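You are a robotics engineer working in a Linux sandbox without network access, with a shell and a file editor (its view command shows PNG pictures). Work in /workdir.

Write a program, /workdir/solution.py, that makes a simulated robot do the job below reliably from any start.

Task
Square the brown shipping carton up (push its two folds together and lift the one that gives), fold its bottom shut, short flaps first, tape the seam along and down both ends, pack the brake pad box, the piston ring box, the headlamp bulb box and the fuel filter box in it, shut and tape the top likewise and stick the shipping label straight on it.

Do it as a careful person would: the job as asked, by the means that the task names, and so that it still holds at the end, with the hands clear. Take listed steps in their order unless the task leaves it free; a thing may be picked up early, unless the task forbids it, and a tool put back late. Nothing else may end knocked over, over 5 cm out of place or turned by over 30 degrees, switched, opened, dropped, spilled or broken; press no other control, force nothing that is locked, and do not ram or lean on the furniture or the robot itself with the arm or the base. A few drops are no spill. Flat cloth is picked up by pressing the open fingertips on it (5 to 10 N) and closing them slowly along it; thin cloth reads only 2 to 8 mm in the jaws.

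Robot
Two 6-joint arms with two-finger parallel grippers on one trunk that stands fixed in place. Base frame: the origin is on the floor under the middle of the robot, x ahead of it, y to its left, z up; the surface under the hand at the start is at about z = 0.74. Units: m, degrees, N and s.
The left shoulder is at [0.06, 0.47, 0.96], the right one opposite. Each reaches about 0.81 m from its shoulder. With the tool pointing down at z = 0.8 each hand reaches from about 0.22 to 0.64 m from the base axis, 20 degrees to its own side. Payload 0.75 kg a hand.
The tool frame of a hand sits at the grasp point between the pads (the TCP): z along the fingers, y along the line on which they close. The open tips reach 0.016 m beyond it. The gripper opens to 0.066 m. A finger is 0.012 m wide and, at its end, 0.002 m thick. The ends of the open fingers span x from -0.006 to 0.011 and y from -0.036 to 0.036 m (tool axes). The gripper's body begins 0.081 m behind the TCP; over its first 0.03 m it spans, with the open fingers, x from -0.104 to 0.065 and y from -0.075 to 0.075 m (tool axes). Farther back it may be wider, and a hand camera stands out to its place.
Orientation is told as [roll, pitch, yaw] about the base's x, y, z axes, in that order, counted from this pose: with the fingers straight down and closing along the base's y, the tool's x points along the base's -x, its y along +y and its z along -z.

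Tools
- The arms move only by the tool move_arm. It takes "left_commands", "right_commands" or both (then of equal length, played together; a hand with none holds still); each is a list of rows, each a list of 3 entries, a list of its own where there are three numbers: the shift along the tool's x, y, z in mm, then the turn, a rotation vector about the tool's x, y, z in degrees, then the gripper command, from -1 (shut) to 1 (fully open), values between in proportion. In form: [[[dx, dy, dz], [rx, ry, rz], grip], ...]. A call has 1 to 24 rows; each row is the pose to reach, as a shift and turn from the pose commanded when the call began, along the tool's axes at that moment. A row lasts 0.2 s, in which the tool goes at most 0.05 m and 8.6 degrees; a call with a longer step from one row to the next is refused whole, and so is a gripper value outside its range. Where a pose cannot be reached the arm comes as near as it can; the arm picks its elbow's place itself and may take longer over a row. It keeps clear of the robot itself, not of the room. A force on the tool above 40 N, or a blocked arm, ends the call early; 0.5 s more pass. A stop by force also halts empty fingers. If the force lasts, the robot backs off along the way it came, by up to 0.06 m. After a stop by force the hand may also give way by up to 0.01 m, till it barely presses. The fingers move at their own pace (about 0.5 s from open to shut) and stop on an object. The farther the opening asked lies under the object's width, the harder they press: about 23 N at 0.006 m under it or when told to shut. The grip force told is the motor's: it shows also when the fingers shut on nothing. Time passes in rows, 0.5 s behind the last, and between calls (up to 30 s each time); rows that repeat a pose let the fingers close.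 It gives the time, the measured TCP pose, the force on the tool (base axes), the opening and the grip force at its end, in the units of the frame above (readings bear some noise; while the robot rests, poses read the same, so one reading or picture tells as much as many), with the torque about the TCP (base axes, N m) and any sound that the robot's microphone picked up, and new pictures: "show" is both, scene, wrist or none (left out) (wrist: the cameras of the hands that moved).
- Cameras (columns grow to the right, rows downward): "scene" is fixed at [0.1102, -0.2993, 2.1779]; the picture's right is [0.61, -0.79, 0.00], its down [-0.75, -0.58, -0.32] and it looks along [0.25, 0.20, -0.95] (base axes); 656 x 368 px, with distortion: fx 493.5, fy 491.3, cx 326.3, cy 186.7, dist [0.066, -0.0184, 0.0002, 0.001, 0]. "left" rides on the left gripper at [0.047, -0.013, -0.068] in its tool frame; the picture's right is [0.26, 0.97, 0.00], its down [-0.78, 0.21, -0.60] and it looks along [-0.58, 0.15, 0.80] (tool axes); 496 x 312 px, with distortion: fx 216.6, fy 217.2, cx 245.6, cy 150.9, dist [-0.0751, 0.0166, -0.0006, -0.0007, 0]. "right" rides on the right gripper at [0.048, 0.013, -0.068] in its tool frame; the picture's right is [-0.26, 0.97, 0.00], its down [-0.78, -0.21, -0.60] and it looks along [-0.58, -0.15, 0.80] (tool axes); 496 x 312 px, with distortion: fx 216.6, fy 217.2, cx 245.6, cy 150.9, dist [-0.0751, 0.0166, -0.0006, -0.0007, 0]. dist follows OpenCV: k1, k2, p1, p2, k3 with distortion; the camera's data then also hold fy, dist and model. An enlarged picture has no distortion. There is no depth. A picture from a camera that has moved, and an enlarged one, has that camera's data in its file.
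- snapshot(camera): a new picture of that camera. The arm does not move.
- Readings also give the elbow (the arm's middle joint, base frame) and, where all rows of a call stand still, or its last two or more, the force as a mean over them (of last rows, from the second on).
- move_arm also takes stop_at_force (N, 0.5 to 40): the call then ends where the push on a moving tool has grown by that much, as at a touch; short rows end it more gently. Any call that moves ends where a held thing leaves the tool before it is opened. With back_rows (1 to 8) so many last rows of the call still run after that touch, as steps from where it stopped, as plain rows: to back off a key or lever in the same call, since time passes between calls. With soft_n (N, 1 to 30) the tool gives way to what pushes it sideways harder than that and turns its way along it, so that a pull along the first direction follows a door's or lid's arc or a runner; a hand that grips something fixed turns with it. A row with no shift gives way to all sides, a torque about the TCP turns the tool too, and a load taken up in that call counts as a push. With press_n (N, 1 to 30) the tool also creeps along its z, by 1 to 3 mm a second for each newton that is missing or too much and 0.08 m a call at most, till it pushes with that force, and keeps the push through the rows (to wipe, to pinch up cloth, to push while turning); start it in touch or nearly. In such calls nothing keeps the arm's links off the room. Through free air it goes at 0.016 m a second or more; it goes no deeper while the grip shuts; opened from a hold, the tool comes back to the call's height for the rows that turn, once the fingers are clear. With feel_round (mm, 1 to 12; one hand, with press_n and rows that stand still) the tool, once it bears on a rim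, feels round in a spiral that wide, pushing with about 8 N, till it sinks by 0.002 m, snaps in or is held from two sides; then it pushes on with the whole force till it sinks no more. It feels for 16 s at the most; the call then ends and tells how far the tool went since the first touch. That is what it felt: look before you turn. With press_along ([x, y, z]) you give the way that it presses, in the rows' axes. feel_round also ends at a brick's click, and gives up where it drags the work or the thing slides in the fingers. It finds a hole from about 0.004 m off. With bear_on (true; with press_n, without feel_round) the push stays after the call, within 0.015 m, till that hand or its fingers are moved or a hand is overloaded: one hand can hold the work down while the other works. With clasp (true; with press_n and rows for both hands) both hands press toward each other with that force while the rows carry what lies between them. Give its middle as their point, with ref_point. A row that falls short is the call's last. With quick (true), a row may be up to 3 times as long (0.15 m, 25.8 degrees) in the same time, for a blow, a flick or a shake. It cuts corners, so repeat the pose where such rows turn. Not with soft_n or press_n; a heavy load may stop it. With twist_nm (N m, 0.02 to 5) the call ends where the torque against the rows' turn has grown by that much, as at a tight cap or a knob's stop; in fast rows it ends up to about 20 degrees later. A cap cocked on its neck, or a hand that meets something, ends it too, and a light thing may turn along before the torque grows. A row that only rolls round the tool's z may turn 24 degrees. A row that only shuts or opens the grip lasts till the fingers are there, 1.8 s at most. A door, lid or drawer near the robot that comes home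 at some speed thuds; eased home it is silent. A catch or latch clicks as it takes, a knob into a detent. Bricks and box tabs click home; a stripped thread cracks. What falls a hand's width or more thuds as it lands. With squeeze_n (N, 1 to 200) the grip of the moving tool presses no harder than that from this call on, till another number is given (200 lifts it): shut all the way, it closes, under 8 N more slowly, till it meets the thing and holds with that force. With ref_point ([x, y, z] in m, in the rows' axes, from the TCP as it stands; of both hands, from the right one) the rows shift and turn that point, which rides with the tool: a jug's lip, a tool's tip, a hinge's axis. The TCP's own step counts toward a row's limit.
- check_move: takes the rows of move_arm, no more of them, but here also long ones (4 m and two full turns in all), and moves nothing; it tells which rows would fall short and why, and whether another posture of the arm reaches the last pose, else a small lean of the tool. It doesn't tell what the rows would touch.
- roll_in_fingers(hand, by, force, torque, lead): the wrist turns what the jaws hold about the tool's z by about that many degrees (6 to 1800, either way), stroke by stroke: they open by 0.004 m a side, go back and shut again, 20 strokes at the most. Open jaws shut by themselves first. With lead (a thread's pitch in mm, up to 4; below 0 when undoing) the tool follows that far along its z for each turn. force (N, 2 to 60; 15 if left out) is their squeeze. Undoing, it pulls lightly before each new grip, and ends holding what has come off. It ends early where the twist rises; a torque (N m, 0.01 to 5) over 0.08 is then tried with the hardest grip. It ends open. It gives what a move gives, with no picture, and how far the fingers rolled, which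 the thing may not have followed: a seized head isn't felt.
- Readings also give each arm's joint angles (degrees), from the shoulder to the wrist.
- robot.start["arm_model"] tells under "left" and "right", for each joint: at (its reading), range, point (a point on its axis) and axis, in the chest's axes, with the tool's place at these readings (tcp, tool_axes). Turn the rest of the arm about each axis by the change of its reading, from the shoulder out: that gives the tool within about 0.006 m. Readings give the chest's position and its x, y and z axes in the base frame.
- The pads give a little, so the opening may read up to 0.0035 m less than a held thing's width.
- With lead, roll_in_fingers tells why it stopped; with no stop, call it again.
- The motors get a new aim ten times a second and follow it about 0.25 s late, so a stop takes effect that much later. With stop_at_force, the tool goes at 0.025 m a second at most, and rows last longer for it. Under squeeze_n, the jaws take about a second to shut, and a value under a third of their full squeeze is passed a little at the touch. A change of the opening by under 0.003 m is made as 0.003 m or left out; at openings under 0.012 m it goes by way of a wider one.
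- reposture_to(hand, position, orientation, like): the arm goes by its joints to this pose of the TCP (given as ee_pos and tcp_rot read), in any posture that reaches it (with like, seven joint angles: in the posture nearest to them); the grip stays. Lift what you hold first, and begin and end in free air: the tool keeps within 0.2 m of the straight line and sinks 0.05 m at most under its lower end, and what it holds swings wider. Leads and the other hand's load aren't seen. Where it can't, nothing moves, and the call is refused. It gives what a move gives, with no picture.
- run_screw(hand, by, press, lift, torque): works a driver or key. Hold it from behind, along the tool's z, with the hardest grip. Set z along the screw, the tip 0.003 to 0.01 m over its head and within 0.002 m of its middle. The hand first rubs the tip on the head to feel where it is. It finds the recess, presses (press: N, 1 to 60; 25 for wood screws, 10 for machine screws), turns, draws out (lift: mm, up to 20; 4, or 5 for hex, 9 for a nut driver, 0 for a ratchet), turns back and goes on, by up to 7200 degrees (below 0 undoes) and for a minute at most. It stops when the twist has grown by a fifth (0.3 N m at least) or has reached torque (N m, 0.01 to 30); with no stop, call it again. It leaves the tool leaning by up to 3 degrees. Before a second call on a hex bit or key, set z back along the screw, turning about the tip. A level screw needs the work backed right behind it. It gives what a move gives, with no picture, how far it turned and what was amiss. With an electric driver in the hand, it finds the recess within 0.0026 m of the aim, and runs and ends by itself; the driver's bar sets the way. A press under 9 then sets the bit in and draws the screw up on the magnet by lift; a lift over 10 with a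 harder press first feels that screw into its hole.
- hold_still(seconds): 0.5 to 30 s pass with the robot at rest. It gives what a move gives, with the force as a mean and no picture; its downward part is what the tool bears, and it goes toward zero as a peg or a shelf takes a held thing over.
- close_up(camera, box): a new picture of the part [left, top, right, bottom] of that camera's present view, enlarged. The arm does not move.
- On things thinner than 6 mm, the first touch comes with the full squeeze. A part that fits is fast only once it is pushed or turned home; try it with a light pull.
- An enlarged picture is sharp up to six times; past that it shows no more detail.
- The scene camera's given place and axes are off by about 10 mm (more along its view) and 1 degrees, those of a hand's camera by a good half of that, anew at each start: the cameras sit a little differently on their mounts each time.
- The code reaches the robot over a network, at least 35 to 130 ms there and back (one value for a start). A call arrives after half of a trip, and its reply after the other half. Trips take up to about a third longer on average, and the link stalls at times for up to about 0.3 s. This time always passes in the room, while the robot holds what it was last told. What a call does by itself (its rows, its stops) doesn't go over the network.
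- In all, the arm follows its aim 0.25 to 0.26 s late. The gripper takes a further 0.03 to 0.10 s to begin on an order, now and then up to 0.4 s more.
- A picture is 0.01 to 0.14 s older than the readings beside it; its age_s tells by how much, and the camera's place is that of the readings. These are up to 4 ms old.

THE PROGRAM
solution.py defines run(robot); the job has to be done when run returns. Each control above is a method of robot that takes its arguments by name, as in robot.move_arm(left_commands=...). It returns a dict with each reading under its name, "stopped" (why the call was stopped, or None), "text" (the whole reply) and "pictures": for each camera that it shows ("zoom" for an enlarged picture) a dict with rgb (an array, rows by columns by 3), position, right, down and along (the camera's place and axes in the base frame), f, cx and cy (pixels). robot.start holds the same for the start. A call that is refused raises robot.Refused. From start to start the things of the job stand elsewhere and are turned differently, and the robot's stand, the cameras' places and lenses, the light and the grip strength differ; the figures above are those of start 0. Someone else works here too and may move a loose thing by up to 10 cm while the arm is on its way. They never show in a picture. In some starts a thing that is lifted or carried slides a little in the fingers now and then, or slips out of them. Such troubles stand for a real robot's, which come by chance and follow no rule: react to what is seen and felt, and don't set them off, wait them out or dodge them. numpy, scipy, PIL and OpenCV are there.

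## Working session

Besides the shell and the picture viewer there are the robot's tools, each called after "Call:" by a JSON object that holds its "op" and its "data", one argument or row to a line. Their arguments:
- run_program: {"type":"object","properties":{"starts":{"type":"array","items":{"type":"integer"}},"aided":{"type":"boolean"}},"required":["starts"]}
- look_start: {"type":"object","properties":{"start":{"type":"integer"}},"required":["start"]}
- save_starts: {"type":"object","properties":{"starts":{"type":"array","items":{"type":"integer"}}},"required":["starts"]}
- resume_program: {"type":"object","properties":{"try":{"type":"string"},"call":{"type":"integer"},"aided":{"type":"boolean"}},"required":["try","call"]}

Start 0 reads:
time_s: 0.0
left_ee_pos: [0.3332, 0.1153, 1.0225]
left_tcp_rot: [0.7, 0.6, -0.3]
left_ft_force: [-0.6, 0.1, -0.8]
left_torque: [0.0, 0.01, 0.0]
left_finger_gap: 0.0659
left_grasp_force: 0.0
left_joint angles: [52.4, 18.3, 0.0, 72.4, 0.1, 90.2, 52.0]
left_elbow: [0.152, 0.3501, 1.226]
right_ee_pos: [0.3222, -0.144, 1.0447]
right_tcp_rot: [-0.7, 0.6, 0.2]
right_ft_force: [0.4, 0.2, 0.1]
right_torque: [0.02, -0.01, -0.01]
right_finger_gap: 0.0659
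right_grasp_force: 0.0
right_joint angles: [51.2, 12.2, 0.0, 77.1, 0.0, 91.7, 50.9]
right_elbow: [0.1361, -0.375, 1.2409]
chest position: [-0.0, 0.0, 0.9601]
chest axes: [[1.0, 0.0, 0.0], [0.0, 1.0, 0.0], [0.0, 0.0, 1.0]]
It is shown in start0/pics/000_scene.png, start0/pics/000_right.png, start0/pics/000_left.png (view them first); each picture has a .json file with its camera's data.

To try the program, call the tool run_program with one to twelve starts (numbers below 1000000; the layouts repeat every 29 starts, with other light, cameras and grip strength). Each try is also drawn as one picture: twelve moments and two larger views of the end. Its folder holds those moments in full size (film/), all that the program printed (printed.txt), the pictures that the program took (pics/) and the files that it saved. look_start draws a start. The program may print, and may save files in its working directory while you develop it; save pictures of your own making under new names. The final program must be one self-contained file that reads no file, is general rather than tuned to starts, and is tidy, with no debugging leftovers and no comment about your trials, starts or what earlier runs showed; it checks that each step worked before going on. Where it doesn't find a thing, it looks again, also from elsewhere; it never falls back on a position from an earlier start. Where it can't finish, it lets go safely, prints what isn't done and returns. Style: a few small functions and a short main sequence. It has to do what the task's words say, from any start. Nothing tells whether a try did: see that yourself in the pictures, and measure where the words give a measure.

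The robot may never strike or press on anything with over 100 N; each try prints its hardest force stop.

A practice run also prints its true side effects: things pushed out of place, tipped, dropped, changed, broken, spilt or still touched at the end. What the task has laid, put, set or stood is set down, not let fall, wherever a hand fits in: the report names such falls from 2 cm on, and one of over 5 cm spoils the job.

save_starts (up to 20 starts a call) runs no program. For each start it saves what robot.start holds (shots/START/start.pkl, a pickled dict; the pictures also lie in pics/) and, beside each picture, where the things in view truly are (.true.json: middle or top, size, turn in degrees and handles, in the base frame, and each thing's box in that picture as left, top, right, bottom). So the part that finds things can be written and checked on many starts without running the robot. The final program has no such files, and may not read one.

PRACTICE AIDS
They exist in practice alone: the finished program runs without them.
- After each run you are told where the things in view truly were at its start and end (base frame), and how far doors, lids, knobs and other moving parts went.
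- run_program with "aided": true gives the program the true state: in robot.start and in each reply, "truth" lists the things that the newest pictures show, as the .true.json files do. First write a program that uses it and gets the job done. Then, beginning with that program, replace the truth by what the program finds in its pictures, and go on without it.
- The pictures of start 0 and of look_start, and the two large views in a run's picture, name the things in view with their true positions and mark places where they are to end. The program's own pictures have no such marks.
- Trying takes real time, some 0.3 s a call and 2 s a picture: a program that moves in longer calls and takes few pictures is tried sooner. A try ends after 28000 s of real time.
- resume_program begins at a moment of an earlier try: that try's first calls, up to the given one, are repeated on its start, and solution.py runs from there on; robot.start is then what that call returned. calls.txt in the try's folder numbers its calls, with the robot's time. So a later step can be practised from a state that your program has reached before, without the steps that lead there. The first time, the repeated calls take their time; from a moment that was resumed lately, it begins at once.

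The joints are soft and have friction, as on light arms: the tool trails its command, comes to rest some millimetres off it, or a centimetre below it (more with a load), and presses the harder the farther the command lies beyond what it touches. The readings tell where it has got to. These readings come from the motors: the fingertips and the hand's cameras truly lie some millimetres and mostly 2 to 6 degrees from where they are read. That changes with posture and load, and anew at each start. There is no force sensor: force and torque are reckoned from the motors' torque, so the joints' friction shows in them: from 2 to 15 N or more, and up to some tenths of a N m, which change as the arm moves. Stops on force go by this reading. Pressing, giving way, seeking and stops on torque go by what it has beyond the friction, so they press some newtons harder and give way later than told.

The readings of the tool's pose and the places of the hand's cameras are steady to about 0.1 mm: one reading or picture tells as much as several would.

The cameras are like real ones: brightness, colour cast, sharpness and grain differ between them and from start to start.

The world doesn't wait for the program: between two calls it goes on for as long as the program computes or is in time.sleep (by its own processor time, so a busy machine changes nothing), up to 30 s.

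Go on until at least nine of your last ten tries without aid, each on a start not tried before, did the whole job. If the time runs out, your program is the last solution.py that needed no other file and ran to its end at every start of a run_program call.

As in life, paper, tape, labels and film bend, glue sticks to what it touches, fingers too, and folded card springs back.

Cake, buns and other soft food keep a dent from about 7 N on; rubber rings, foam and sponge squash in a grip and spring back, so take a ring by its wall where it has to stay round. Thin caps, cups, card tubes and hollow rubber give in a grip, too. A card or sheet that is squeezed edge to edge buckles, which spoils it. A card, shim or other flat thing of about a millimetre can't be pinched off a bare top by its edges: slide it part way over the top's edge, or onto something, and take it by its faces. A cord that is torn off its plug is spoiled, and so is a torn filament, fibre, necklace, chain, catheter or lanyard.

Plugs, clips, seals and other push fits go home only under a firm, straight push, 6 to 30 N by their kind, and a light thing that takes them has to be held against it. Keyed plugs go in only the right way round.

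```bash
cd /workdir; ls -laR . | head -50; cat start0/pics/*.json; nproc; free -g; python3 -V
```

```text
.:
total 16
drwxr-xr-x  4 agent agent 4096 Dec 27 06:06 .
drwxr-xr-x 22 root  root  4096 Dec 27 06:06 ..
drwxr-xr-x  2 agent agent 4096 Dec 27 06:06 pics
drwxr-xr-x  3 agent agent 4096 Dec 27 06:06 start0

./pics:
total 8
drwxr-xr-x 2 agent agent 4096 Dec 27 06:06 .
drwxr-xr-x 4 agent agent 4096 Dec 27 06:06 ..

./start0:
total 12
drwxr-xr-x 3 agent agent 4096 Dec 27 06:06 .
drwxr-xr-x 4 agent agent 4096 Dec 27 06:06 ..
drwxr-xr-x 2 agent agent 4096 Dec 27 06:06 pics

./start0/pics:
total 856
drwxr-xr-x 2 agent agent   4096 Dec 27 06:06 .
drwxr-xr-x 3 agent agent   4096 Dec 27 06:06 ..
-rw-r--r-- 1 agent agent    278 Jan  1  1970 000_left.json
-rw-r--r-- 1 agent agent 215847 Jan  1  1970 000_left.png
-rw-r--r-- 1 agent agent    281 Jan  1  1970 000_right.json
-rw-r--r-- 1 agent agent 213990 Jan  1  1970 000_right.png
-rw-r--r-- 1 agent agent    275 Jan  1  1970 000_scene.json
-rw-r--r-- 1 agent agent 418033 Jan  1  1970 000_scene.png
{"position": [0.2862, 0.1017, 1.0912], "right": [-0.2517, 0.9676, 0.0139], "down": [0.7835, 0.1954, 0.5898], "along": [0.5681, 0.1593, -0.8074], "f": 216.6, "cx": 245.6, "cy": 150.9, "fy": 217.2, "dist": [-0.0751, 0.0166, -0.0006, -0.0007, 0], "model": "radial", "age_s": 0.082}{"position": [0.2745, -0.1312, 1.1123], "right": [0.2523, 0.9675, -0.0154], "down": [0.7827, -0.1947, 0.5911], "along": [0.5689, -0.1611, -0.8064], "f": 216.6, "cx": 245.6, "cy": 150.9, "fy": 217.2, "dist": [-0.0751, 0.0166, -0.0006, -0.0007, 0], "model": "radial", "age_s": 0.077}{"position": [0.1102, -0.2993, 2.1779], "right": [0.6124, -0.7906, 0.0], "down": [-0.7489, -0.5801, -0.3204], "along": [0.2533, 0.1962, -0.9473], "f": 493.5, "cx": 326.3, "cy": 186.7, "fy":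 491.3, "dist": [0.066, -0.0184, 0.0002, 0.001, 0], "model": "radial", "age_s": 0.096}2
               total        used        free      shared  buff/cache   available
Mem:               3           0           3           0           0           3
Swap:              0           0           0
Python 3.13.15
```

View /workdir/start0/pics/000_scene.png

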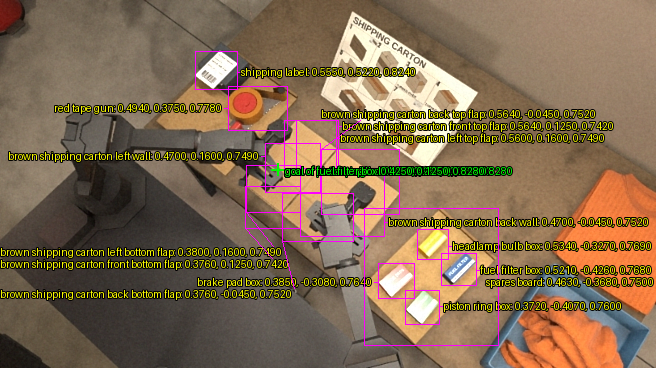

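View /workdir/start0/pics/000_right.png

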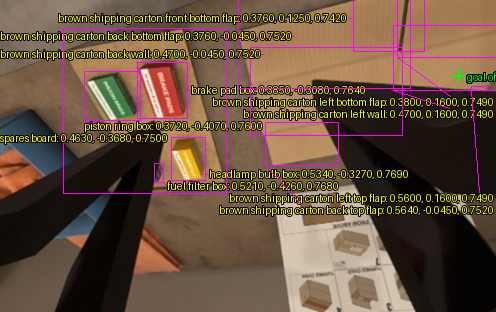

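View /workdir/start0/pics/000_left.png

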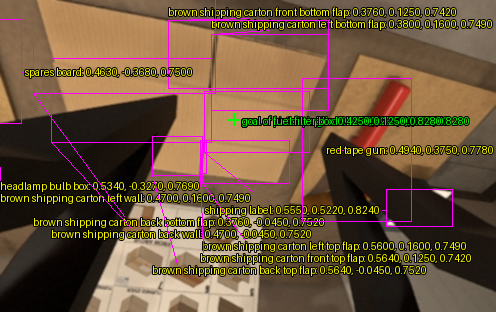

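Call:
{"op": "save_starts", "data": {
  "starts": [0,1,2,3,4,5,6,7,8,9,10,11,12,13,14,15,16,17,18,19]
}}

```text
shots/0: start.pkl, pics/000_scene.true.json, pics/000_right.true.json, pics/000_left.true.json
shots/1: start.pkl, pics/000_scene.true.json, pics/000_right.true.json, pics/000_left.true.json
shots/2: start.pkl, pics/000_scene.true.json, pics/000_right.true.json, pics/000_left.true.json
shots/3: start.pkl, pics/000_scene.true.json, pics/000_right.true.json, pics/000_left.true.json
shots/4: start.pkl, pics/000_scene.true.json, pics/000_right.true.json, pics/000_left.true.json
shots/5: start.pkl, pics/000_scene.true.json, pics/000_right.true.json, pics/000_left.true.json
shots/6: start.pkl, pics/000_scene.true.json, pics/000_right.true.json, pics/000_left.true.json
shots/7: start.pkl, pics/000_scene.true.json, pics/000_right.true.json, pics/000_left.true.json
shots/8: start.pkl, pics/000_scene.true.json, pics/000_right.true.json, pics/000_left.true.json
shots/9: start.pkl, pics/000_scene.true.json, pics/000_right.true.json, pics/000_left.true.json
shots/10: start.pkl, pics/000_scene.true.json, pics/000_right.true.json, pics/000_left.true.json
shots/11: start.pkl, pics/000_scene.true.json, pics/000_right.true.json, pics/000_left.true.json
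shots/12: start.pkl, pics/000_scene.true.json, pics/000_right.true.json, pics/000_left.true.json
shots/13: start.pkl, pics/000_scene.true.json, pics/000_right.true.json, pics/000_left.true.json
shots/14: start.pkl, pics/000_scene.true.json, pics/000_right.true.json, pics/000_left.true.json
shots/15: start.pkl, pics/000_scene.true.json, pics/000_right.true.json, pics/000_left.true.json
shots/16: start.pkl, pics/000_scene.true.json, pics/000_right.true.json, pics/000_left.true.json
shots/17: start.pkl, pics/000_scene.true.json, pics/000_right.true.json, pics/000_left.true.json
shots/18: start.pkl, pics/000_scene.true.json, pics/000_right.true.json, pics/000_left.true.json
shots/19: start.pkl, pics/000_scene.true.json, pics/000_right.true.json, pics/000_left.true.json
```

```bash
cd /workdir; ls -R shots | head -30; cat shots/0/pics/*scene.true.json; python3 -c "
import pickle
s=pickle.load(open('shots/0/start.pkl','rb'))
for k,v in s.items():
    if k!='pictures': print(k,v)
"
```

```text
shots:
0
1
10
11
12
13
14
15
16
17
18
19
2
3
4
5
6
7
8
9

shots/0:
pics
start.pkl

shots/0/pics:
000_left.json
000_left.png
000_left.true.json
{"time_s": 0.0, "things": [{"name": "brake pad box", "centre": [0.385, -0.308, 0.764], "size": [0.085, 0.052, 0.03], "yaw": -11.0, "tilt": 0, "foot_top_z": [0.749, 0.779], "box": [378, 263, 414, 298]}, {"name": "brown shipping carton inside", "top": [0.425, 0.125, 0.828], "size": [0.228, 0.158], "yaw": -90.0}, {"name": "piston ring box", "centre": [0.372, -0.407, 0.76], "size": [0.075, 0.055, 0.022], "yaw": -4.0, "tilt": 0, "foot_top_z": [0.749, 0.771], "box": [405, 290, 439, 324]}, {"name": "headlamp bulb box", "centre": [0.534, -0.327, 0.769], "size": [0.078, 0.04, 0.04], "yaw": -6.0, "tilt": 0, "foot_top_z": [0.749, 0.789], "box": [417, 229, 448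, 259]}, {"name": "fuel filter box", "centre": [0.521, -0.426, 0.768], "size": [0.088, 0.038, 0.038], "yaw": -9.0, "tilt": 0, "foot_top_z": [0.749, 0.787], "box": [441, 253, 476, 285]}, {"name": "shipping label", "centre": [0.555, 0.522, 0.824], "size": [0.076, 0.114, 0.0], "yaw": -90.0, "tilt": 0, "foot_top_z": [0.823, 0.825], "box": [195, 51, 237, 89]}, {"name": "brown shipping carton left bottom flap", "centre": [0.38, 0.16, 0.749], "handles": [[0.345, 0.133, 0.75]], "moves": "turns", "axis": [0.0, -1.0, 0.03], "pivot": [0.423, 0.16, 0.749], "now": 0.0, "shut_open": [90.0, 0.0], "box": [246, 165, 300, 212]}, {"name": "brown shipping carton front bottom flap", "centre": [0.376, 0.125, 0.742], "handles": [[0.341, 0.164, 0.742]], "moves": "turns", "axis": [0.0, 1.0, 0.0], "pivot": [0.419, 0.125, 0.742], "now": 0.0, "shut_open": [90.0, 0.0], "box": [245, 186, 300, 228]}, {"name": "brown shipping carton left wall", "centre": [0.47, 0.16, 0.749], "moves": "turns", "axis": [-1.0, 0.0, 0.0], "pivot": [0.47, 0.075, 0.75], "now": 2.0, "shut_open": [90.0, 0.0], "box": [265, 143, 320, 192]}, {"name": "brown shipping carton back bottom flap", "centre": [0.376, -0.045, 0.752], "handles": [[0.341, -0.084, 0.752]], "moves": "turns", "axis": [0.0, -1.0, 0.0], "pivot": [0.419, -0.045, 0.752], "now": 0.0, "shut_open": [90.0, 0.0], "box": [282, 193, 353, 241]}, {"name": "brown shipping carton back wall", "centre": [0.47, -0.045, 0.752], "moves": "turns", "axis": [-1.0, 0.0, 0.0], "pivot": [0.47, -0.165, 0.75], "now": 178.0, "shut_open": [90.0, 0.0], "box": [300, 168, 384, 236]}, {"name": "brown shipping carton left top flap", "centre": [0.56, 0.16, 0.749], "handles": [[0.595, 0.16, 0.749]], "moves": "turns", "axis": [0.0, 1.0, -0.03], "pivot": [0.517, 0.16, 0.749], "now": 0.0, "shut_open":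 [90.0, 0.0], "box": [284, 120, 336, 168]}, {"name": "brown shipping carton front top flap", "centre": [0.564, 0.125, 0.742], "handles": [[0.599, 0.125, 0.742]], "moves": "turns", "axis": [0.0, -1.0, 0.0], "pivot": [0.521, 0.125, 0.742], "now": 0.0, "shut_open": [90.0, 0.0], "box": [296, 120, 338, 168]}, {"name": "brown shipping carton back top flap", "centre": [0.564, -0.045, 0.752], "handles": [[0.599, -0.045, 0.752]], "moves": "turns", "axis": [0.0, 1.0, 0.0], "pivot": [0.521, -0.045, 0.752], "now": 0.0, "shut_open": [90.0, 0.0], "box": [321, 149, 399, 214]}, {"name": "spares board", "centre": [0.463, -0.368, 0.75], "size": [0.21, 0.34, 0.021], "yaw": -97.0, "tilt": 0, "foot_top_z": [0.74, 0.761], "box": [364, 208, 498, 345]}, {"name": "red tape gun", "centre": [0.494, 0.375, 0.778], "size": [0.307, 0.125, 0.058], "yaw": 0.0, "tilt": 0, "foot_top_z": [0.749, 0.807], "handles": [[0.4, 0.358, 0.778]], "box": [228, 86, 287, 130]}]}stopped None
text time_s: 0.0
left_ee_pos: [0.3332, 0.1153, 1.0225]
left_tcp_rot: [0.7, 0.6, -0.3]
left_ft_force: [-0.6, 0.1, -0.8]
left_torque: [0.0, 0.01, 0.0]
left_finger_gap: 0.0659
left_grasp_force: 0.0
left_joint angles: [52.4, 18.3, 0.0, 72.4, 0.1, 90.2, 52.0]
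left_elbow: [0.152, 0.3501, 1.226]
right_ee_pos: [0.3222, -0.144, 1.0447]
right_tcp_rot: [-0.7, 0.6, 0.2]
right_ft_force: [0.4, 0.2, 0.1]
right_torque: [0.02, -0.01, -0.01]
right_finger_gap: 0.0659
right_grasp_force: 0.0
right_joint angles: [51.2, 12.2, 0.0, 77.1, 0.0, 91.7, 50.9]
right_elbow: [0.1361, -0.375, 1.2409]
chest position: [-0.0, 0.0, 0.9601]
chest axes: [[1.0, 0.0, 0.0], [0.0, 1.0, 0.0], [0.0, 0.0, 1.0]]
time_s 0.0
left_ee_pos [0.3332, 0.1153, 1.0225]
left_tcp_rot [0.7, 0.6, -0.3]
left_ft_force [-0.6, 0.1, -0.8]
left_torque [0.0, 0.01, 0.0]
left_finger_gap 0.0659
left_grasp_force 0.0
left_joint angles [52.4, 18.3, 0.0, 72.4, 0.1, 90.2, 52.0]
left_elbow [0.152, 0.3501, 1.226]
right_ee_pos [0.3222, -0.144, 1.0447]
right_tcp_rot [-0.7, 0.6, 0.2]
right_ft_force [0.4, 0.2, 0.1]
right_torque [0.02, -0.01, -0.01]
right_finger_gap 0.0659
right_grasp_force 0.0
right_joint angles [51.2, 12.2, 0.0, 77.1, 0.0, 91.7, 50.9]
right_elbow [0.1361, -0.375, 1.2409]
chest position [-0.0, 0.0, 0.9601]
chest axes [[1.0, 0.0, 0.0], [0.0, 1.0, 0.0], [0.0, 0.0, 1.0]]
arm_model {'left': {'at': [52.35, 18.35, 0.01, 72.39, 0.13, 90.22, 52.05], 'range': [[-175.0, 175.0], [-104.0, 70.0], [0.0, 0.0], [2.0, 178.0], [-175.0, 175.0], [-105.0, 126.0], [-175.0, 175.0]], 'point': [[0.06, 0.47, -0.048], [0.06, 0.47, 0.0], [0.06, 0.47, 0.0], [0.1522, 0.3505, 0.266], [0.2743, 0.1921, 0.2634], [0.3354, 0.113, 0.2622], [0.3342, 0.1142, 0.1574]], 'axis': [[0.0, 0.0, -1.0], [0.7918, 0.6108, 0.0], [0.0, 0.0, 0.0], [0.7918, 0.6108, 0.0], [-0.6107, 0.7917, 0.0128], [0.7918, 0.6108, -0.0022], [0.0119, -0.0118, 0.9999]], 'slides': [False, False, False, False, False, False, False], 'tcp': [0.3331, 0.1153, 0.0624], 'tool_axes': [[-0.9999, 0.0045, 0.0112], [0.0046, 0.9999, 0.0117], [-0.0111, 0.0118, -0.9999]]},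 'right': {'at': [51.18, 12.17, 0.0, 77.13, 0.04, 91.65, 50.94], 'range': [[-175.0, 175.0], [-104.0, 70.0], [0.0, 0.0], [2.0, 178.0], [-175.0, 175.0], [-105.0, 126.0], [-175.0, 175.0]], 'point': [[0.06, -0.47, -0.0481], [0.06, -0.47, 0.0], [0.06, -0.47, 0.0], [0.1361, -0.3754, 0.2807], [0.2615, -0.2195, 0.2831], [0.3242, -0.1416, 0.2844], [0.323, -0.143, 0.1796]], 'axis': [[0.0, 0.0, 1.0], [-0.7791, 0.6269, 0.0], [0.0, 0.0, 0.0], [-0.7791, 0.6269, 0.0], [0.6268, 0.7791, 0.0122], [-0.7791, 0.6269, 0.0007], [-0.011, -0.0125, -0.9999]], 'slides': [False, False, False, False, False, False, False], 'tcp': [0.3221, -0.1441, 0.0847], 'tool_axes': [[-0.9999, -0.0033, 0.0102], [-0.0034, 0.9999, -0.0125], [-0.0102, -0.0125, -0.9999]]}}
```

```bash
cd /workdir; mkdir -p v; python3 -c "
import pickle, numpy as np, cv2
from PIL import Image
for n in [0,1,2,3]:
    s=pickle.load(open(f'shots/{n}/start.pkl','rb'))
    print({k:(v if k!='rgb' else v.shape) for k,v in s['pictures']['scene'].items()})
    Image.fromarray(s['pictures']['scene']['rgb']).resize((1312*1,736),Image.LANCZOS).save(f'v/s{n}.png')
    Image.fromarray(np.hstack([s['pictures']['right']['rgb'],s['pictures']['left']['rgb']])).resize((1488,468),Image.LANCZOS).save(f'v/w{n}.png')
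"
```

```text
{'position': array([ 0.1102, -0.2993,  2.1779]), 'right': array([ 0.6124, -0.7906,  0.    ]), 'down': array([-0.7489, -0.5801, -0.3204]), 'along': array([ 0.2533,  0.1962, -0.9473]), 'f': 493.5, 'cx': 326.3, 'cy': 186.7, 'fy': 491.3, 'dist': array([ 0.066 , -0.0184,  0.0002,  0.001 ,  0.    ]), 'model': 'radial', 'age_s': 0.096, 'rgb': (368, 656, 3)}
{'position': array([-0.0857, -0.1327,  2.1484]), 'right': array([ 0.2118, -0.9773,  0.    ]), 'down': array([-0.8909, -0.1931, -0.411 ]), 'along': array([ 0.4017,  0.0871, -0.9116]), 'f': 493.5, 'cx': 326.3, 'cy': 186.7, 'fy': 491.3, 'dist': array([ 0.066 , -0.0184,  0.0002,  0.001 ,  0.    ]), 'model': 'radial', 'age_s': 0.08, 'rgb': (368, 656, 3)}
{'position': array([ 0.1981, -0.0921,  1.8794]), 'right': array([ 0.2056, -0.9786,  0.    ]), 'down': array([-0.951 , -0.1998, -0.2358]), 'along': array([ 0.2308,  0.0485, -0.9718]), 'f': 493.5, 'cx': 326.3, 'cy': 186.7, 'fy': 491.3, 'dist': array([ 0.066 , -0.0184,  0.0002,  0.001 ,  0.    ]), 'model': 'radial', 'age_s': 0.091, 'rgb': (368, 656, 3)}
{'position': array([ 0.0898, -0.1536,  1.8794]), 'right': array([ 0.1847, -0.9828,  0.    ]), 'down': array([-0.941 , -0.1769, -0.2886]), 'along': array([ 0.2836,  0.0533, -0.9575]), 'f': 477.2, 'cx': 326.3, 'cy': 186.7, 'fy': 475.1, 'dist': array([ 0.066 , -0.0184,  0.0002,  0.001 ,  0.    ]), 'model': 'radial', 'age_s': 0.041, 'rgb': (368, 656, 3)}
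```

View /workdir/v/s0.png

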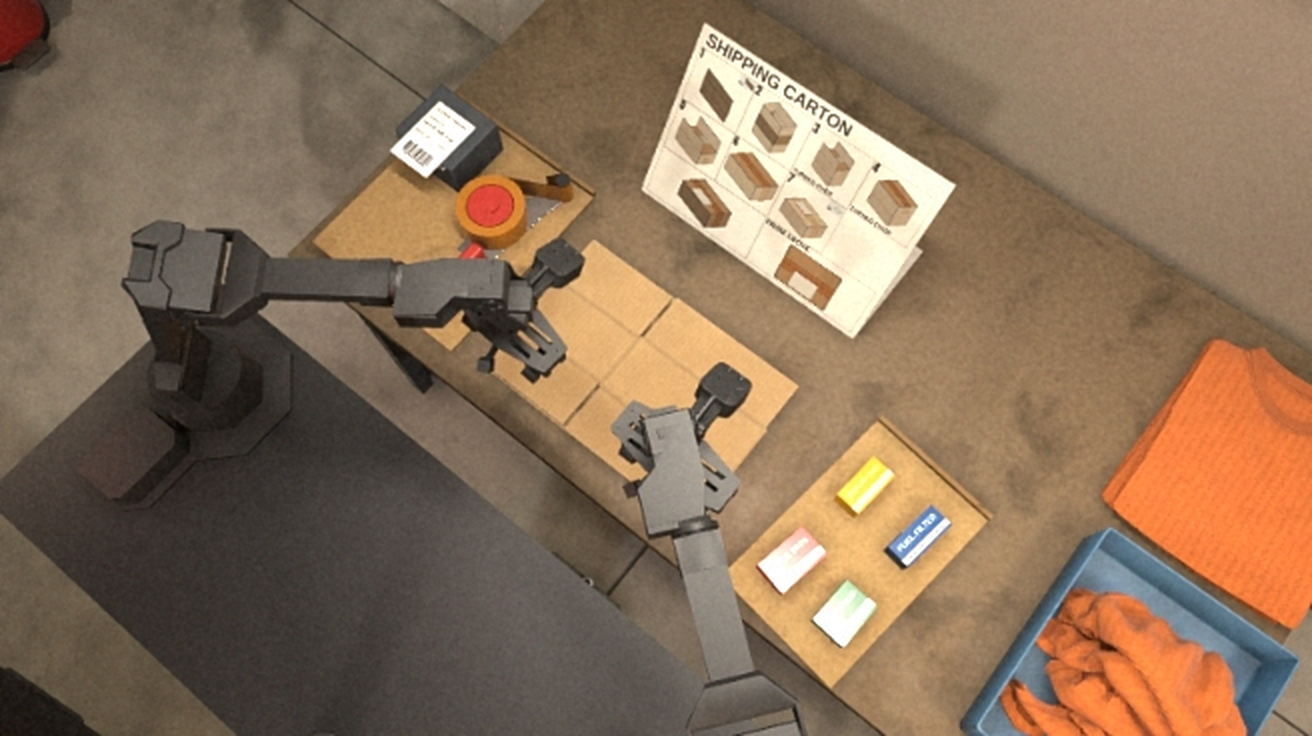

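View /workdir/v/w0.png

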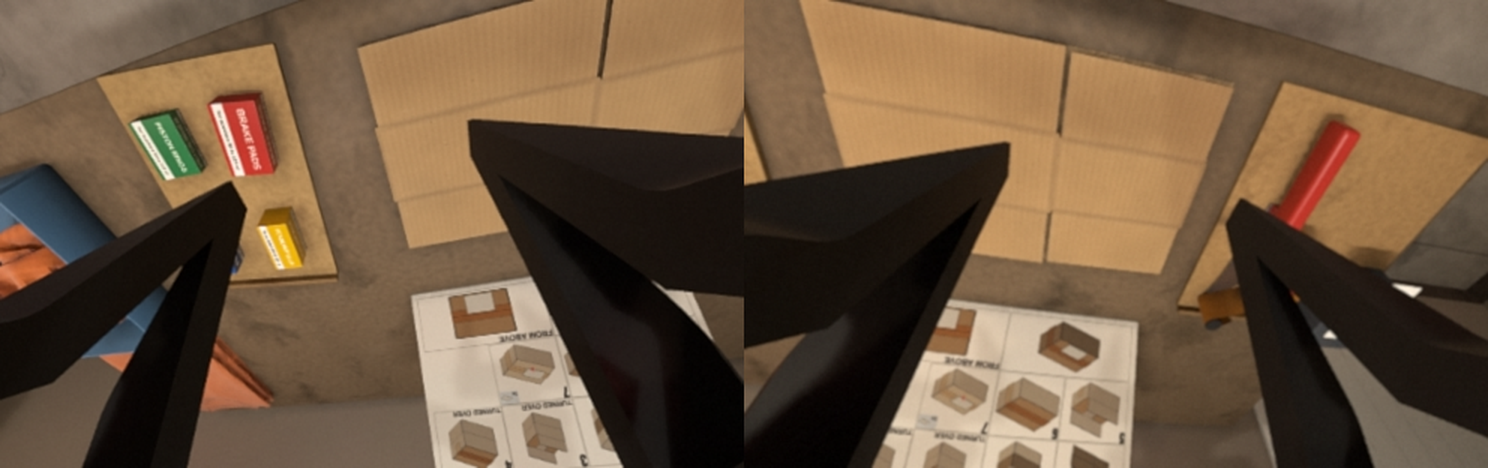

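Call:
{"op": "save_starts", "data": {
  "starts": [20,21,22,23,24,25,26,27,28]
}}

```text
shots/20: start.pkl, pics/000_scene.true.json, pics/000_right.true.json, pics/000_left.true.json
shots/21: start.pkl, pics/000_scene.true.json, pics/000_right.true.json, pics/000_left.true.json
shots/22: start.pkl, pics/000_scene.true.json, pics/000_right.true.json, pics/000_left.true.json
shots/23: start.pkl, pics/000_scene.true.json, pics/000_right.true.json, pics/000_left.true.json
shots/24: start.pkl, pics/000_scene.true.json, pics/000_right.true.json, pics/000_left.true.json
shots/25: start.pkl, pics/000_scene.true.json, pics/000_right.true.json, pics/000_left.true.json
shots/26: start.pkl, pics/000_scene.true.json, pics/000_right.true.json, pics/000_left.true.json
shots/27: start.pkl, pics/000_scene.true.json, pics/000_right.true.json, pics/000_left.true.json
shots/28: start.pkl, pics/000_scene.true.json, pics/000_right.true.json, pics/000_left.true.json
```

```bash
cd /workdir; python3 -c "
import pickle, numpy as np, cv2, json
from PIL import Image
ims=[]
for n in range(29):
    s=pickle.load(open(f'shots/{n}/start.pkl','rb'))
    im=s['pictures']['scene']['rgb'].copy()
    cv2.putText(im,str(n),(5,25),0,1,(255,255,255),2)
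    ims.append(im)
    t=json.load(open(f'shots/{n}/pics/000_scene.true.json'))['things']
    print(n, s['pictures']['scene']['position'])
    for x in t:
        if 'size' in x: print('    ',x['name'],x.get('centre',x.get('top')),x['size'],x['yaw'],x.get('handles',''))
        elif 'wall' in x['name']: print('    ',x['name'],x['centre'],x['pivot'],x['axis'],x['now'])
ims.append(ims[0]*0)
for k in range(3):
    sub=ims[k*9:k*9+9]
    Image.fromarray(np.vstack([np.hstack(sub[i*3:i*3+3]) for i in range(3)])).save(f'v/m{k}.png')
" > v/layouts.txt; head -120 v/layouts.txt
```

```text
0 [ 0.1102 -0.2993  2.1779]
     brake pad box [0.385, -0.308, 0.764] [0.085, 0.052, 0.03] -11.0 
     brown shipping carton inside [0.425, 0.125, 0.828] [0.228, 0.158] -90.0 
     piston ring box [0.372, -0.407, 0.76] [0.075, 0.055, 0.022] -4.0 
     headlamp bulb box [0.534, -0.327, 0.769] [0.078, 0.04, 0.04] -6.0 
     fuel filter box [0.521, -0.426, 0.768] [0.088, 0.038, 0.038] -9.0 
     shipping label [0.555, 0.522, 0.824] [0.076, 0.114, 0.0] -90.0 
     brown shipping carton left wall [0.47, 0.16, 0.749] [0.47, 0.075, 0.75] [-1.0, 0.0, 0.0] 2.0
     brown shipping carton back wall [0.47, -0.045, 0.752] [0.47, -0.165, 0.75] [-1.0, 0.0, 0.0] 178.0
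     spares board [0.463, -0.368, 0.75] [0.21, 0.34, 0.021] -97.0 
     red tape gun [0.494, 0.375, 0.778] [0.307, 0.125, 0.058] 0.0 [[0.4, 0.358, 0.778]]
1 [-0.0857 -0.1327  2.1484]
     brake pad box [0.54, -0.304, 0.764] [0.085, 0.052, 0.03] -94.0 
     brown shipping carton inside [0.365, 0.11, 0.828] [0.228, 0.158] -99.0 
     piston ring box [0.44, -0.305, 0.76] [0.075, 0.055, 0.022] -87.0 
     headlamp bulb box [0.541, -0.454, 0.769] [0.078, 0.04, 0.04] -89.0 
     fuel filter box [0.441, -0.455, 0.768] [0.088, 0.038, 0.038] -92.0 
     shipping label [0.498, 0.51, 0.824] [0.076, 0.114, 0.0] -89.0 
     brown shipping carton back wall [0.383, -0.064, 0.752] [0.365, -0.183, 0.75] [-0.99, 0.15, 0.0] 178.0
     brown shipping carton left wall [0.414, 0.138, 0.749] [0.401, 0.054, 0.75] [-0.99, 0.15, 0.0] 2.0
     red tape gun [0.438, 0.363, 0.778] [0.307, 0.125, 0.058] 1.0 [[0.345, 0.344, 0.778]]
     spares board [0.491, -0.389, 0.75] [0.21, 0.34, 0.021] -180.0 
2 [ 0.1981 -0.0921  1.8794]
     brake pad box [0.516, -0.458, 0.764] [0.085, 0.052, 0.03] 172.0 
     brown shipping carton inside [0.402, 0.001, 0.828] [0.228, 0.158] -95.0 
     piston ring box [0.523, -0.358, 0.76] [0.075, 0.055, 0.022] 179.0 
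     headlamp bulb box [0.366, -0.447, 0.769] [0.078, 0.04, 0.04] 177.0 
     fuel filter box [0.374, -0.347, 0.768] [0.088, 0.038, 0.038] 174.0 
     shipping label [0.496, 0.459, 0.824] [0.076, 0.114, 0.0] -93.0 
     brown shipping carton left wall [0.449, 0.032, 0.749] [0.442, -0.053, 0.75] [-1.0, 0.08, 0.0] 2.0
     brown shipping carton back wall [0.432, -0.172, 0.752] [0.422, -0.292, 0.75] [-1.0, 0.08, 0.0] 178.0
     spares board [0.435, -0.402, 0.75] [0.21, 0.34, 0.021] 86.0 
     red tape gun [0.427, 0.316, 0.778] [0.307, 0.125, 0.058] -3.0 [[0.333, 0.303, 0.778]]
3 [ 0.0898 -0.1536  1.8794]
     brake pad box [0.435, -0.424, 0.764] [0.085, 0.052, 0.03] -17.0 
     brown shipping carton inside [0.37, -0.008, 0.828] [0.228, 0.158] -96.0 
     piston ring box [0.412, -0.522, 0.76] [0.075, 0.055, 0.022] -10.0 
     headlamp bulb box [0.581, -0.458, 0.769] [0.078, 0.04, 0.04] -12.0 
     fuel filter box [0.558, -0.556, 0.768] [0.088, 0.038, 0.038] -15.0 
     shipping label [0.504, 0.413, 0.824] [0.076, 0.114, 0.0] -92.0 
     brown shipping carton left wall [0.418, 0.022, 0.749] [0.409, -0.062, 0.75] [-0.99, 0.1, 0.0] 2.0
     brown shipping carton back wall [0.397, -0.182, 0.752] [0.385, -0.301, 0.75] [-0.99, 0.1, 0.0] 178.0
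     brown shipping carton right wall [0.393, -0.217, 0.745] [0.402, -0.132, 0.743] [-0.99, 0.1, 0.0] 2.0
     spares board [0.507, -0.492, 0.75] [0.21, 0.34, 0.021] -103.0 
4 [ 0.2191 -0.1777  1.843 ]
     brake pad box [0.563, -0.405, 0.764] [0.085, 0.052, 0.03] -174.0 
     brown shipping carton inside [0.375, 0.075, 0.828] [0.228, 0.158] -90.0 
     piston ring box [0.546, -0.307, 0.76] [0.075, 0.055, 0.022] -167.0 
     headlamp bulb box [0.416, -0.432, 0.769] [0.078, 0.04, 0.04] -169.0 
     fuel filter box [0.398, -0.333, 0.768] [0.088, 0.038, 0.038] -172.0 
     shipping label [0.505, 0.472, 0.824] [0.076, 0.114, 0.0] -90.0 
     brown shipping carton left wall [0.42, 0.11, 0.749] [0.42, 0.025, 0.75] [-1.0, 0.0, 0.0] 2.0
     brown shipping carton back wall [0.42, -0.095, 0.752] [0.42, -0.215, 0.75] [-1.0, 0.0, 0.0] 178.0
     red tape gun [0.444, 0.325, 0.778] [0.307, 0.125, 0.058] 0.0 [[0.35, 0.308, 0.778]]
     spares board [0.471, -0.371, 0.75] [0.21, 0.34, 0.021] 100.0 
5 [ 0.1665 -0.7839  1.4964]
     brake pad box [0.373, -0.493, 0.764] [0.085, 0.052, 0.03] 89.0 
     brown shipping carton inside [0.421, 0.065, 0.828] [0.228, 0.158] -85.0 
     piston ring box [0.473, -0.488, 0.76] [0.075, 0.055, 0.022] 96.0 
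     headlamp bulb box [0.365, -0.343, 0.769] [0.078, 0.04, 0.04] 94.0 
     fuel filter box [0.465, -0.338, 0.768] [0.088, 0.038, 0.038] 91.0 
     shipping label [0.499, 0.465, 0.824] [0.076, 0.114, 0.0] -87.0 
     brown shipping carton left wall [0.463, 0.103, 0.749] [0.47, 0.019, 0.75] [-1.0, -0.08, 0.0] 2.0
     brown shipping carton right wall [0.482, -0.136, 0.745] [0.476, -0.051, 0.743] [-1.0, -0.08, 0.0] 2.0
     brown shipping carton back wall [0.48, -0.101, 0.752] [0.489, -0.22, 0.75] [-1.0, -0.08, 0.0] 178.0
     spares board [0.418, -0.406, 0.75] [0.21, 0.34, 0.021] 3.0 
     red tape gun [0.445, 0.315, 0.778] [0.307, 0.125, 0.058] 3.0 [[0.352, 0.293, 0.778]]
6 [ 0.2735 -0.3921  1.851 ]
     brake pad box [0.515, -0.564, 0.764] [0.085, 0.052, 0.03] 98.0 
     brown shipping carton inside [0.43, 0.02, 0.828] [0.228, 0.158] -83.0 
     piston ring box [0.613, -0.544, 0.76] [0.075, 0.055, 0.022] 105.0 
     headlamp bulb box [0.485, -0.417, 0.769] [0.078, 0.04, 0.04] 102.0 
     fuel filter box [0.583, -0.397, 0.768] [0.088, 0.038, 0.038] 100.0 
     shipping label [0.551, 0.421, 0.824] [0.076, 0.114, 0.0] -91.0 
     brown shipping carton left wall [0.47, 0.06, 0.749] [0.481, -0.024, 0.75] [-0.99, -0.13, 0.0] 2.0
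     spares board [0.547, -0.471, 0.75] [0.21, 0.34, 0.021] 12.0 
     brown shipping carton back wall [0.496, -0.143, 0.752] [0.512, -0.262, 0.75] [-0.99, -0.13, 0.0] 178.0
     red tape gun [0.488, 0.275, 0.778] [0.307, 0.125, 0.058] -1.0 [[0.394, 0.259, 0.778]]
7 [ 0.011  -0.2058  2.1565]
     brake pad box [0.404, -0.366, 0.764] [0.085, 0.052, 0.03] -7.0 
     brown shipping carton inside [0.393, -0.004, 0.828] [0.228, 0.158] -99.0 
     piston ring box [0.399, -0.466, 0.76] [0.075, 0.055, 0.022] 0.0 
     headlamp bulb box [0.554, -0.373, 0.769] [0.078, 0.04, 0.04] -2.0 
     fuel filter box [0.549, -0.473, 0.768] [0.088, 0.038, 0.038] -5.0 
     shipping label [0.533, 0.414, 0.824] [0.076, 0.114, 0.0] -89.0 
     brown shipping carton back wall [0.409, -0.179, 0.752] [0.39, -0.297, 0.75] [-0.99, 0.16, 0.0] 178.0
     brown shipping carton left wall [0.442, 0.024, 0.749] [0.429, -0.06, 0.75] [-0.99, 0.16, 0.0] 2.0
     spares board [0.487, -0.42, 0.75] [0.21, 0.34, 0.021] -93.0 
     red tape gun [0.473, 0.266, 0.778] [0.307, 0.125, 0.058] 1.0 [[0.38, 0.248, 0.778]]
8 [ 0.2122 -0.0695  1.859 ]
     brake pad box [0.626, -0.402, 0.764] [0.085, 0.052, 0.03] -176.0 
     brown shipping carton inside [0.43, 0.08, 0.828] [0.228, 0.158] -91.0 
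     piston ring box [0.613, -0.303, 0.76] [0.075, 0.055, 0.022] -169.0 
     headlamp bulb box [0.477, -0.422, 0.769] [0.078, 0.04, 0.04] -171.0 
     fuel filter box [0.464, -0.323, 0.768] [0.088, 0.038, 0.038] -174.0 
     shipping label [0.588, 0.519, 0.824] [0.076, 0.114, 0.0] -91.0 
     brown shipping carton left wall [0.475, 0.115, 0.749] [0.474, 0.03, 0.75] [-1.0, 0.01, 0.0] 2.0
     brown shipping carton back wall [0.472, -0.09, 0.752] [0.471, -0.21, 0.75] [-1.0, 0.01, 0.0] 178.0
     red tape gun [0.524, 0.373, 0.778] [0.307, 0.125, 0.058] -1.0 [[0.43, 0.357, 0.778]]
     spares board [0.535, -0.364, 0.75] [0.21, 0.34, 0.021] 98.0 
9 [ 0.2245 -0.3129  1.832 ]
     brake pad box [0.636, -0.421, 0.764] [0.085, 0.052, 0.03] -156.0 
     brown shipping carton inside [0.391, 0.052, 0.828] [0.228, 0.158] -78.0 
     piston ring box [0.589, -0.333, 0.76] [0.075, 0.055, 0.022] -149.0 
     headlamp bulb box [0.505, -0.493, 0.769] [0.078, 0.04, 0.04] -151.0 
     fuel filter box [0.457, -0.405, 0.768] [0.088, 0.038, 0.038] -154.0 
     shipping label [0.526, 0.464, 0.824] [0.076, 0.114, 0.0] -93.0 
     brown shipping carton left wall [0.427, 0.096, 0.749] [0.445, 0.013, 0.75] [-0.98, -0.21, 0.0] 2.0
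     brown shipping carton back wall [0.47, -0.104, 0.752] [0.495, -0.222, 0.75] [-0.98, -0.21, 0.0] 178.0
     red tape gun [0.457, 0.32, 0.778] [0.307, 0.125, 0.058] -3.0 [[0.363, 0.308, 0.778]]
     spares board [0.538, -0.418, 0.75] [0.21, 0.34, 0.021] 118.0 
10 [-0.0057 -0.1116  1.7967]
     brake pad box [0.42, -0.367, 0.764] [0.085, 0.052, 0.03] -95.0 
     brown shipping carton inside [0.367, 0.024, 0.828] [0.228, 0.158] -86.0 
     piston ring box [0.32, -0.365, 0.76] [0.075, 0.055, 0.022] -88.0 
     headlamp bulb box [0.417, -0.517, 0.769] [0.078, 0.04, 0.04] -90.0 
     fuel filter box [0.317, -0.515, 0.768] [0.088, 0.038, 0.038] -93.0 
     shipping label [0.504, 0.408, 0.824] [0.076, 0.114, 0.0] -92.0 
     brown shipping carton left wall [0.409, 0.062, 0.749] [0.415, -0.023, 0.75] [-1.0, -0.07, 0.0] 2.0
     brown shipping carton back wall [0.423, -0.143, 0.752] [0.431, -0.263, 0.75] [-1.0, -0.07, 0.0] 178.0
```

View /workdir/v/m0.png

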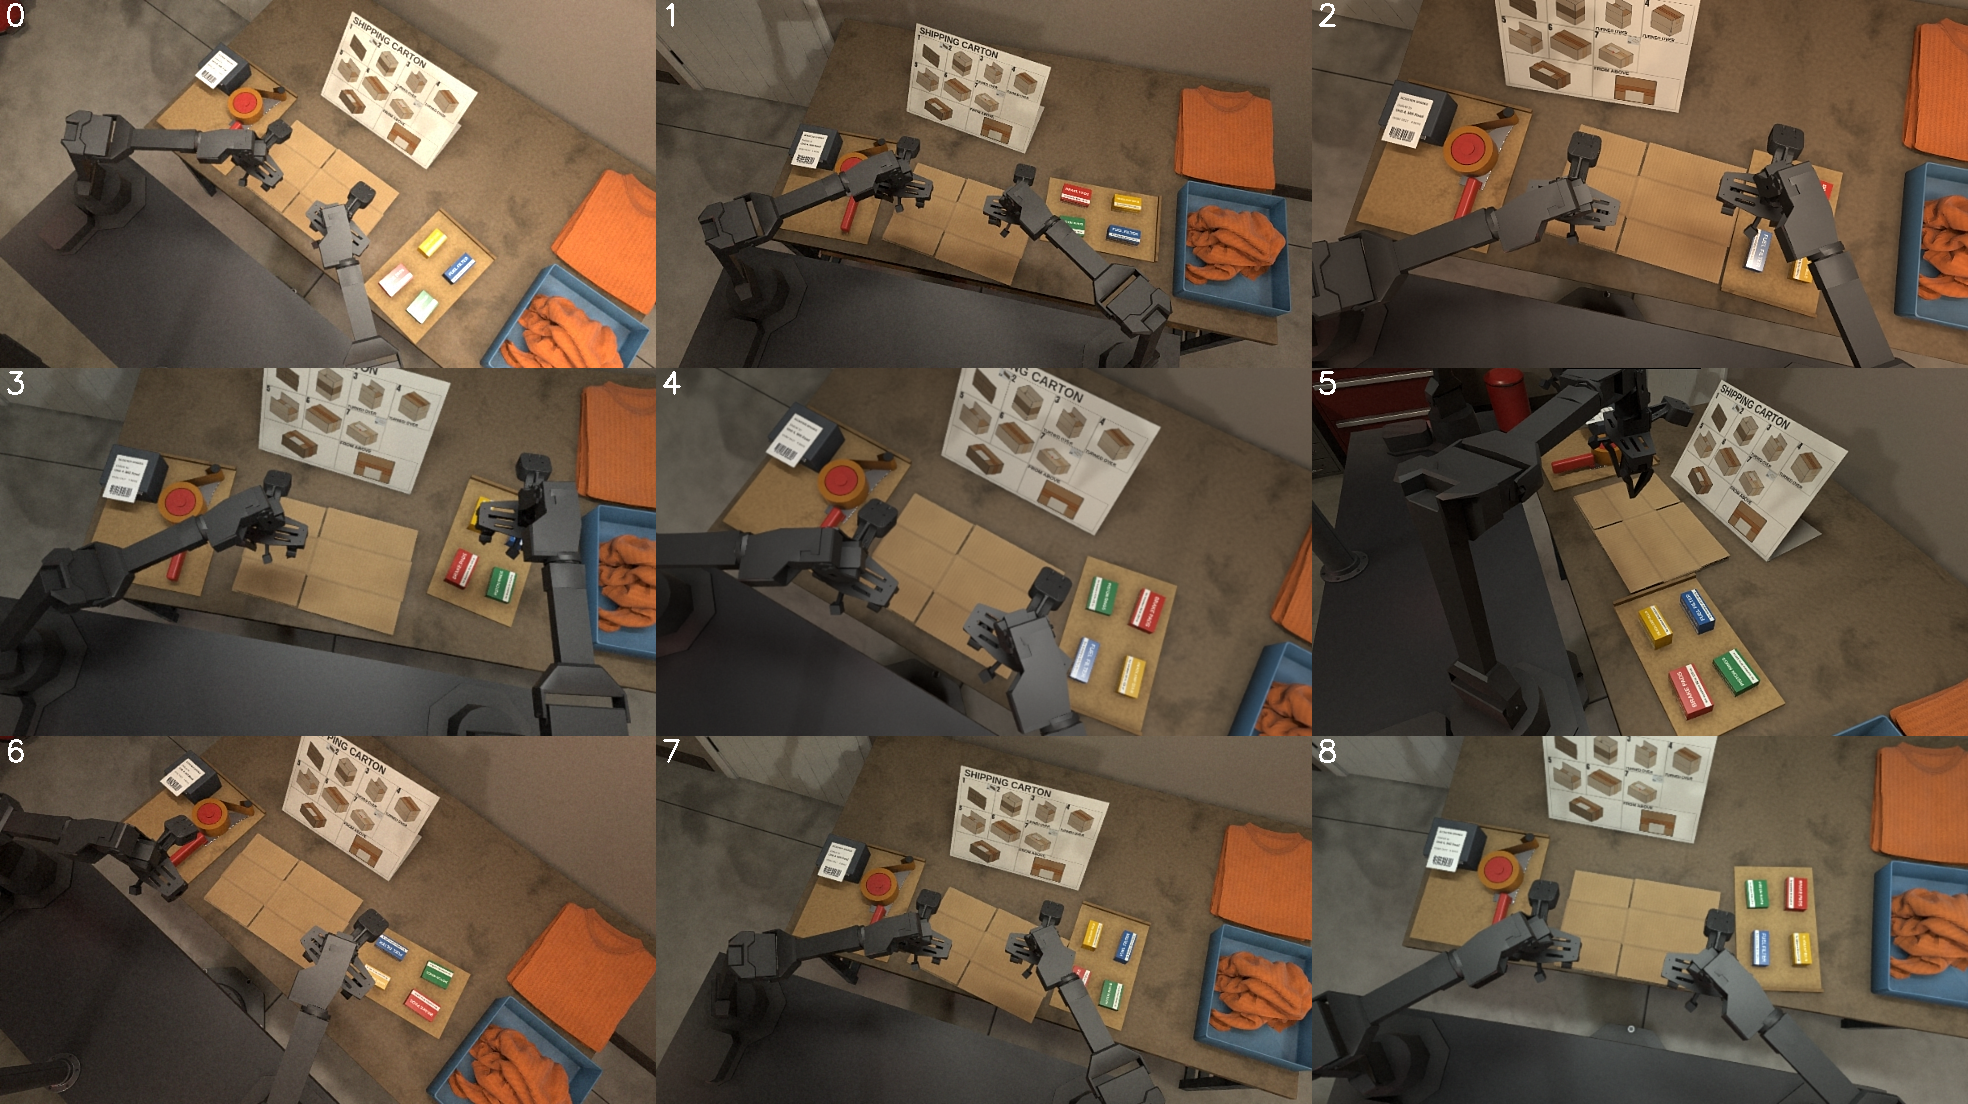

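```bash
cd /workdir; cat > solution.py <<'EOF'
import numpy as np
from PIL import Image
def run(robot):
    print(robot.start.keys())
    print(robot.start.get('truth'))
    print([m for m in dir(robot) if not m.startswith('_')])
    for i,b in enumerate([[310,10,490,175],[330,15,420,85],[395,55,485,125],[315,55,405,125],[365,85,455,165],[150,35,310,150],[215,75,305,135],[185,35,260,100]]):
        r=robot.close_up(camera='scene',box=b)
        p=r['pictures']['zoom']
        print({k:(v if k!='rgb' else v.shape) for k,v in p.items()})
        Image.fromarray(p['rgb']).save(f'z{i}.png')
    print(r['text'])
    r=robot.move_arm(left_commands=[[[0,0,-10],[0,0,0],1]],show='both')
    print(r['text']); print(r.keys()); print(r.get('truth'))
EOF
```

```text
(no output)
```

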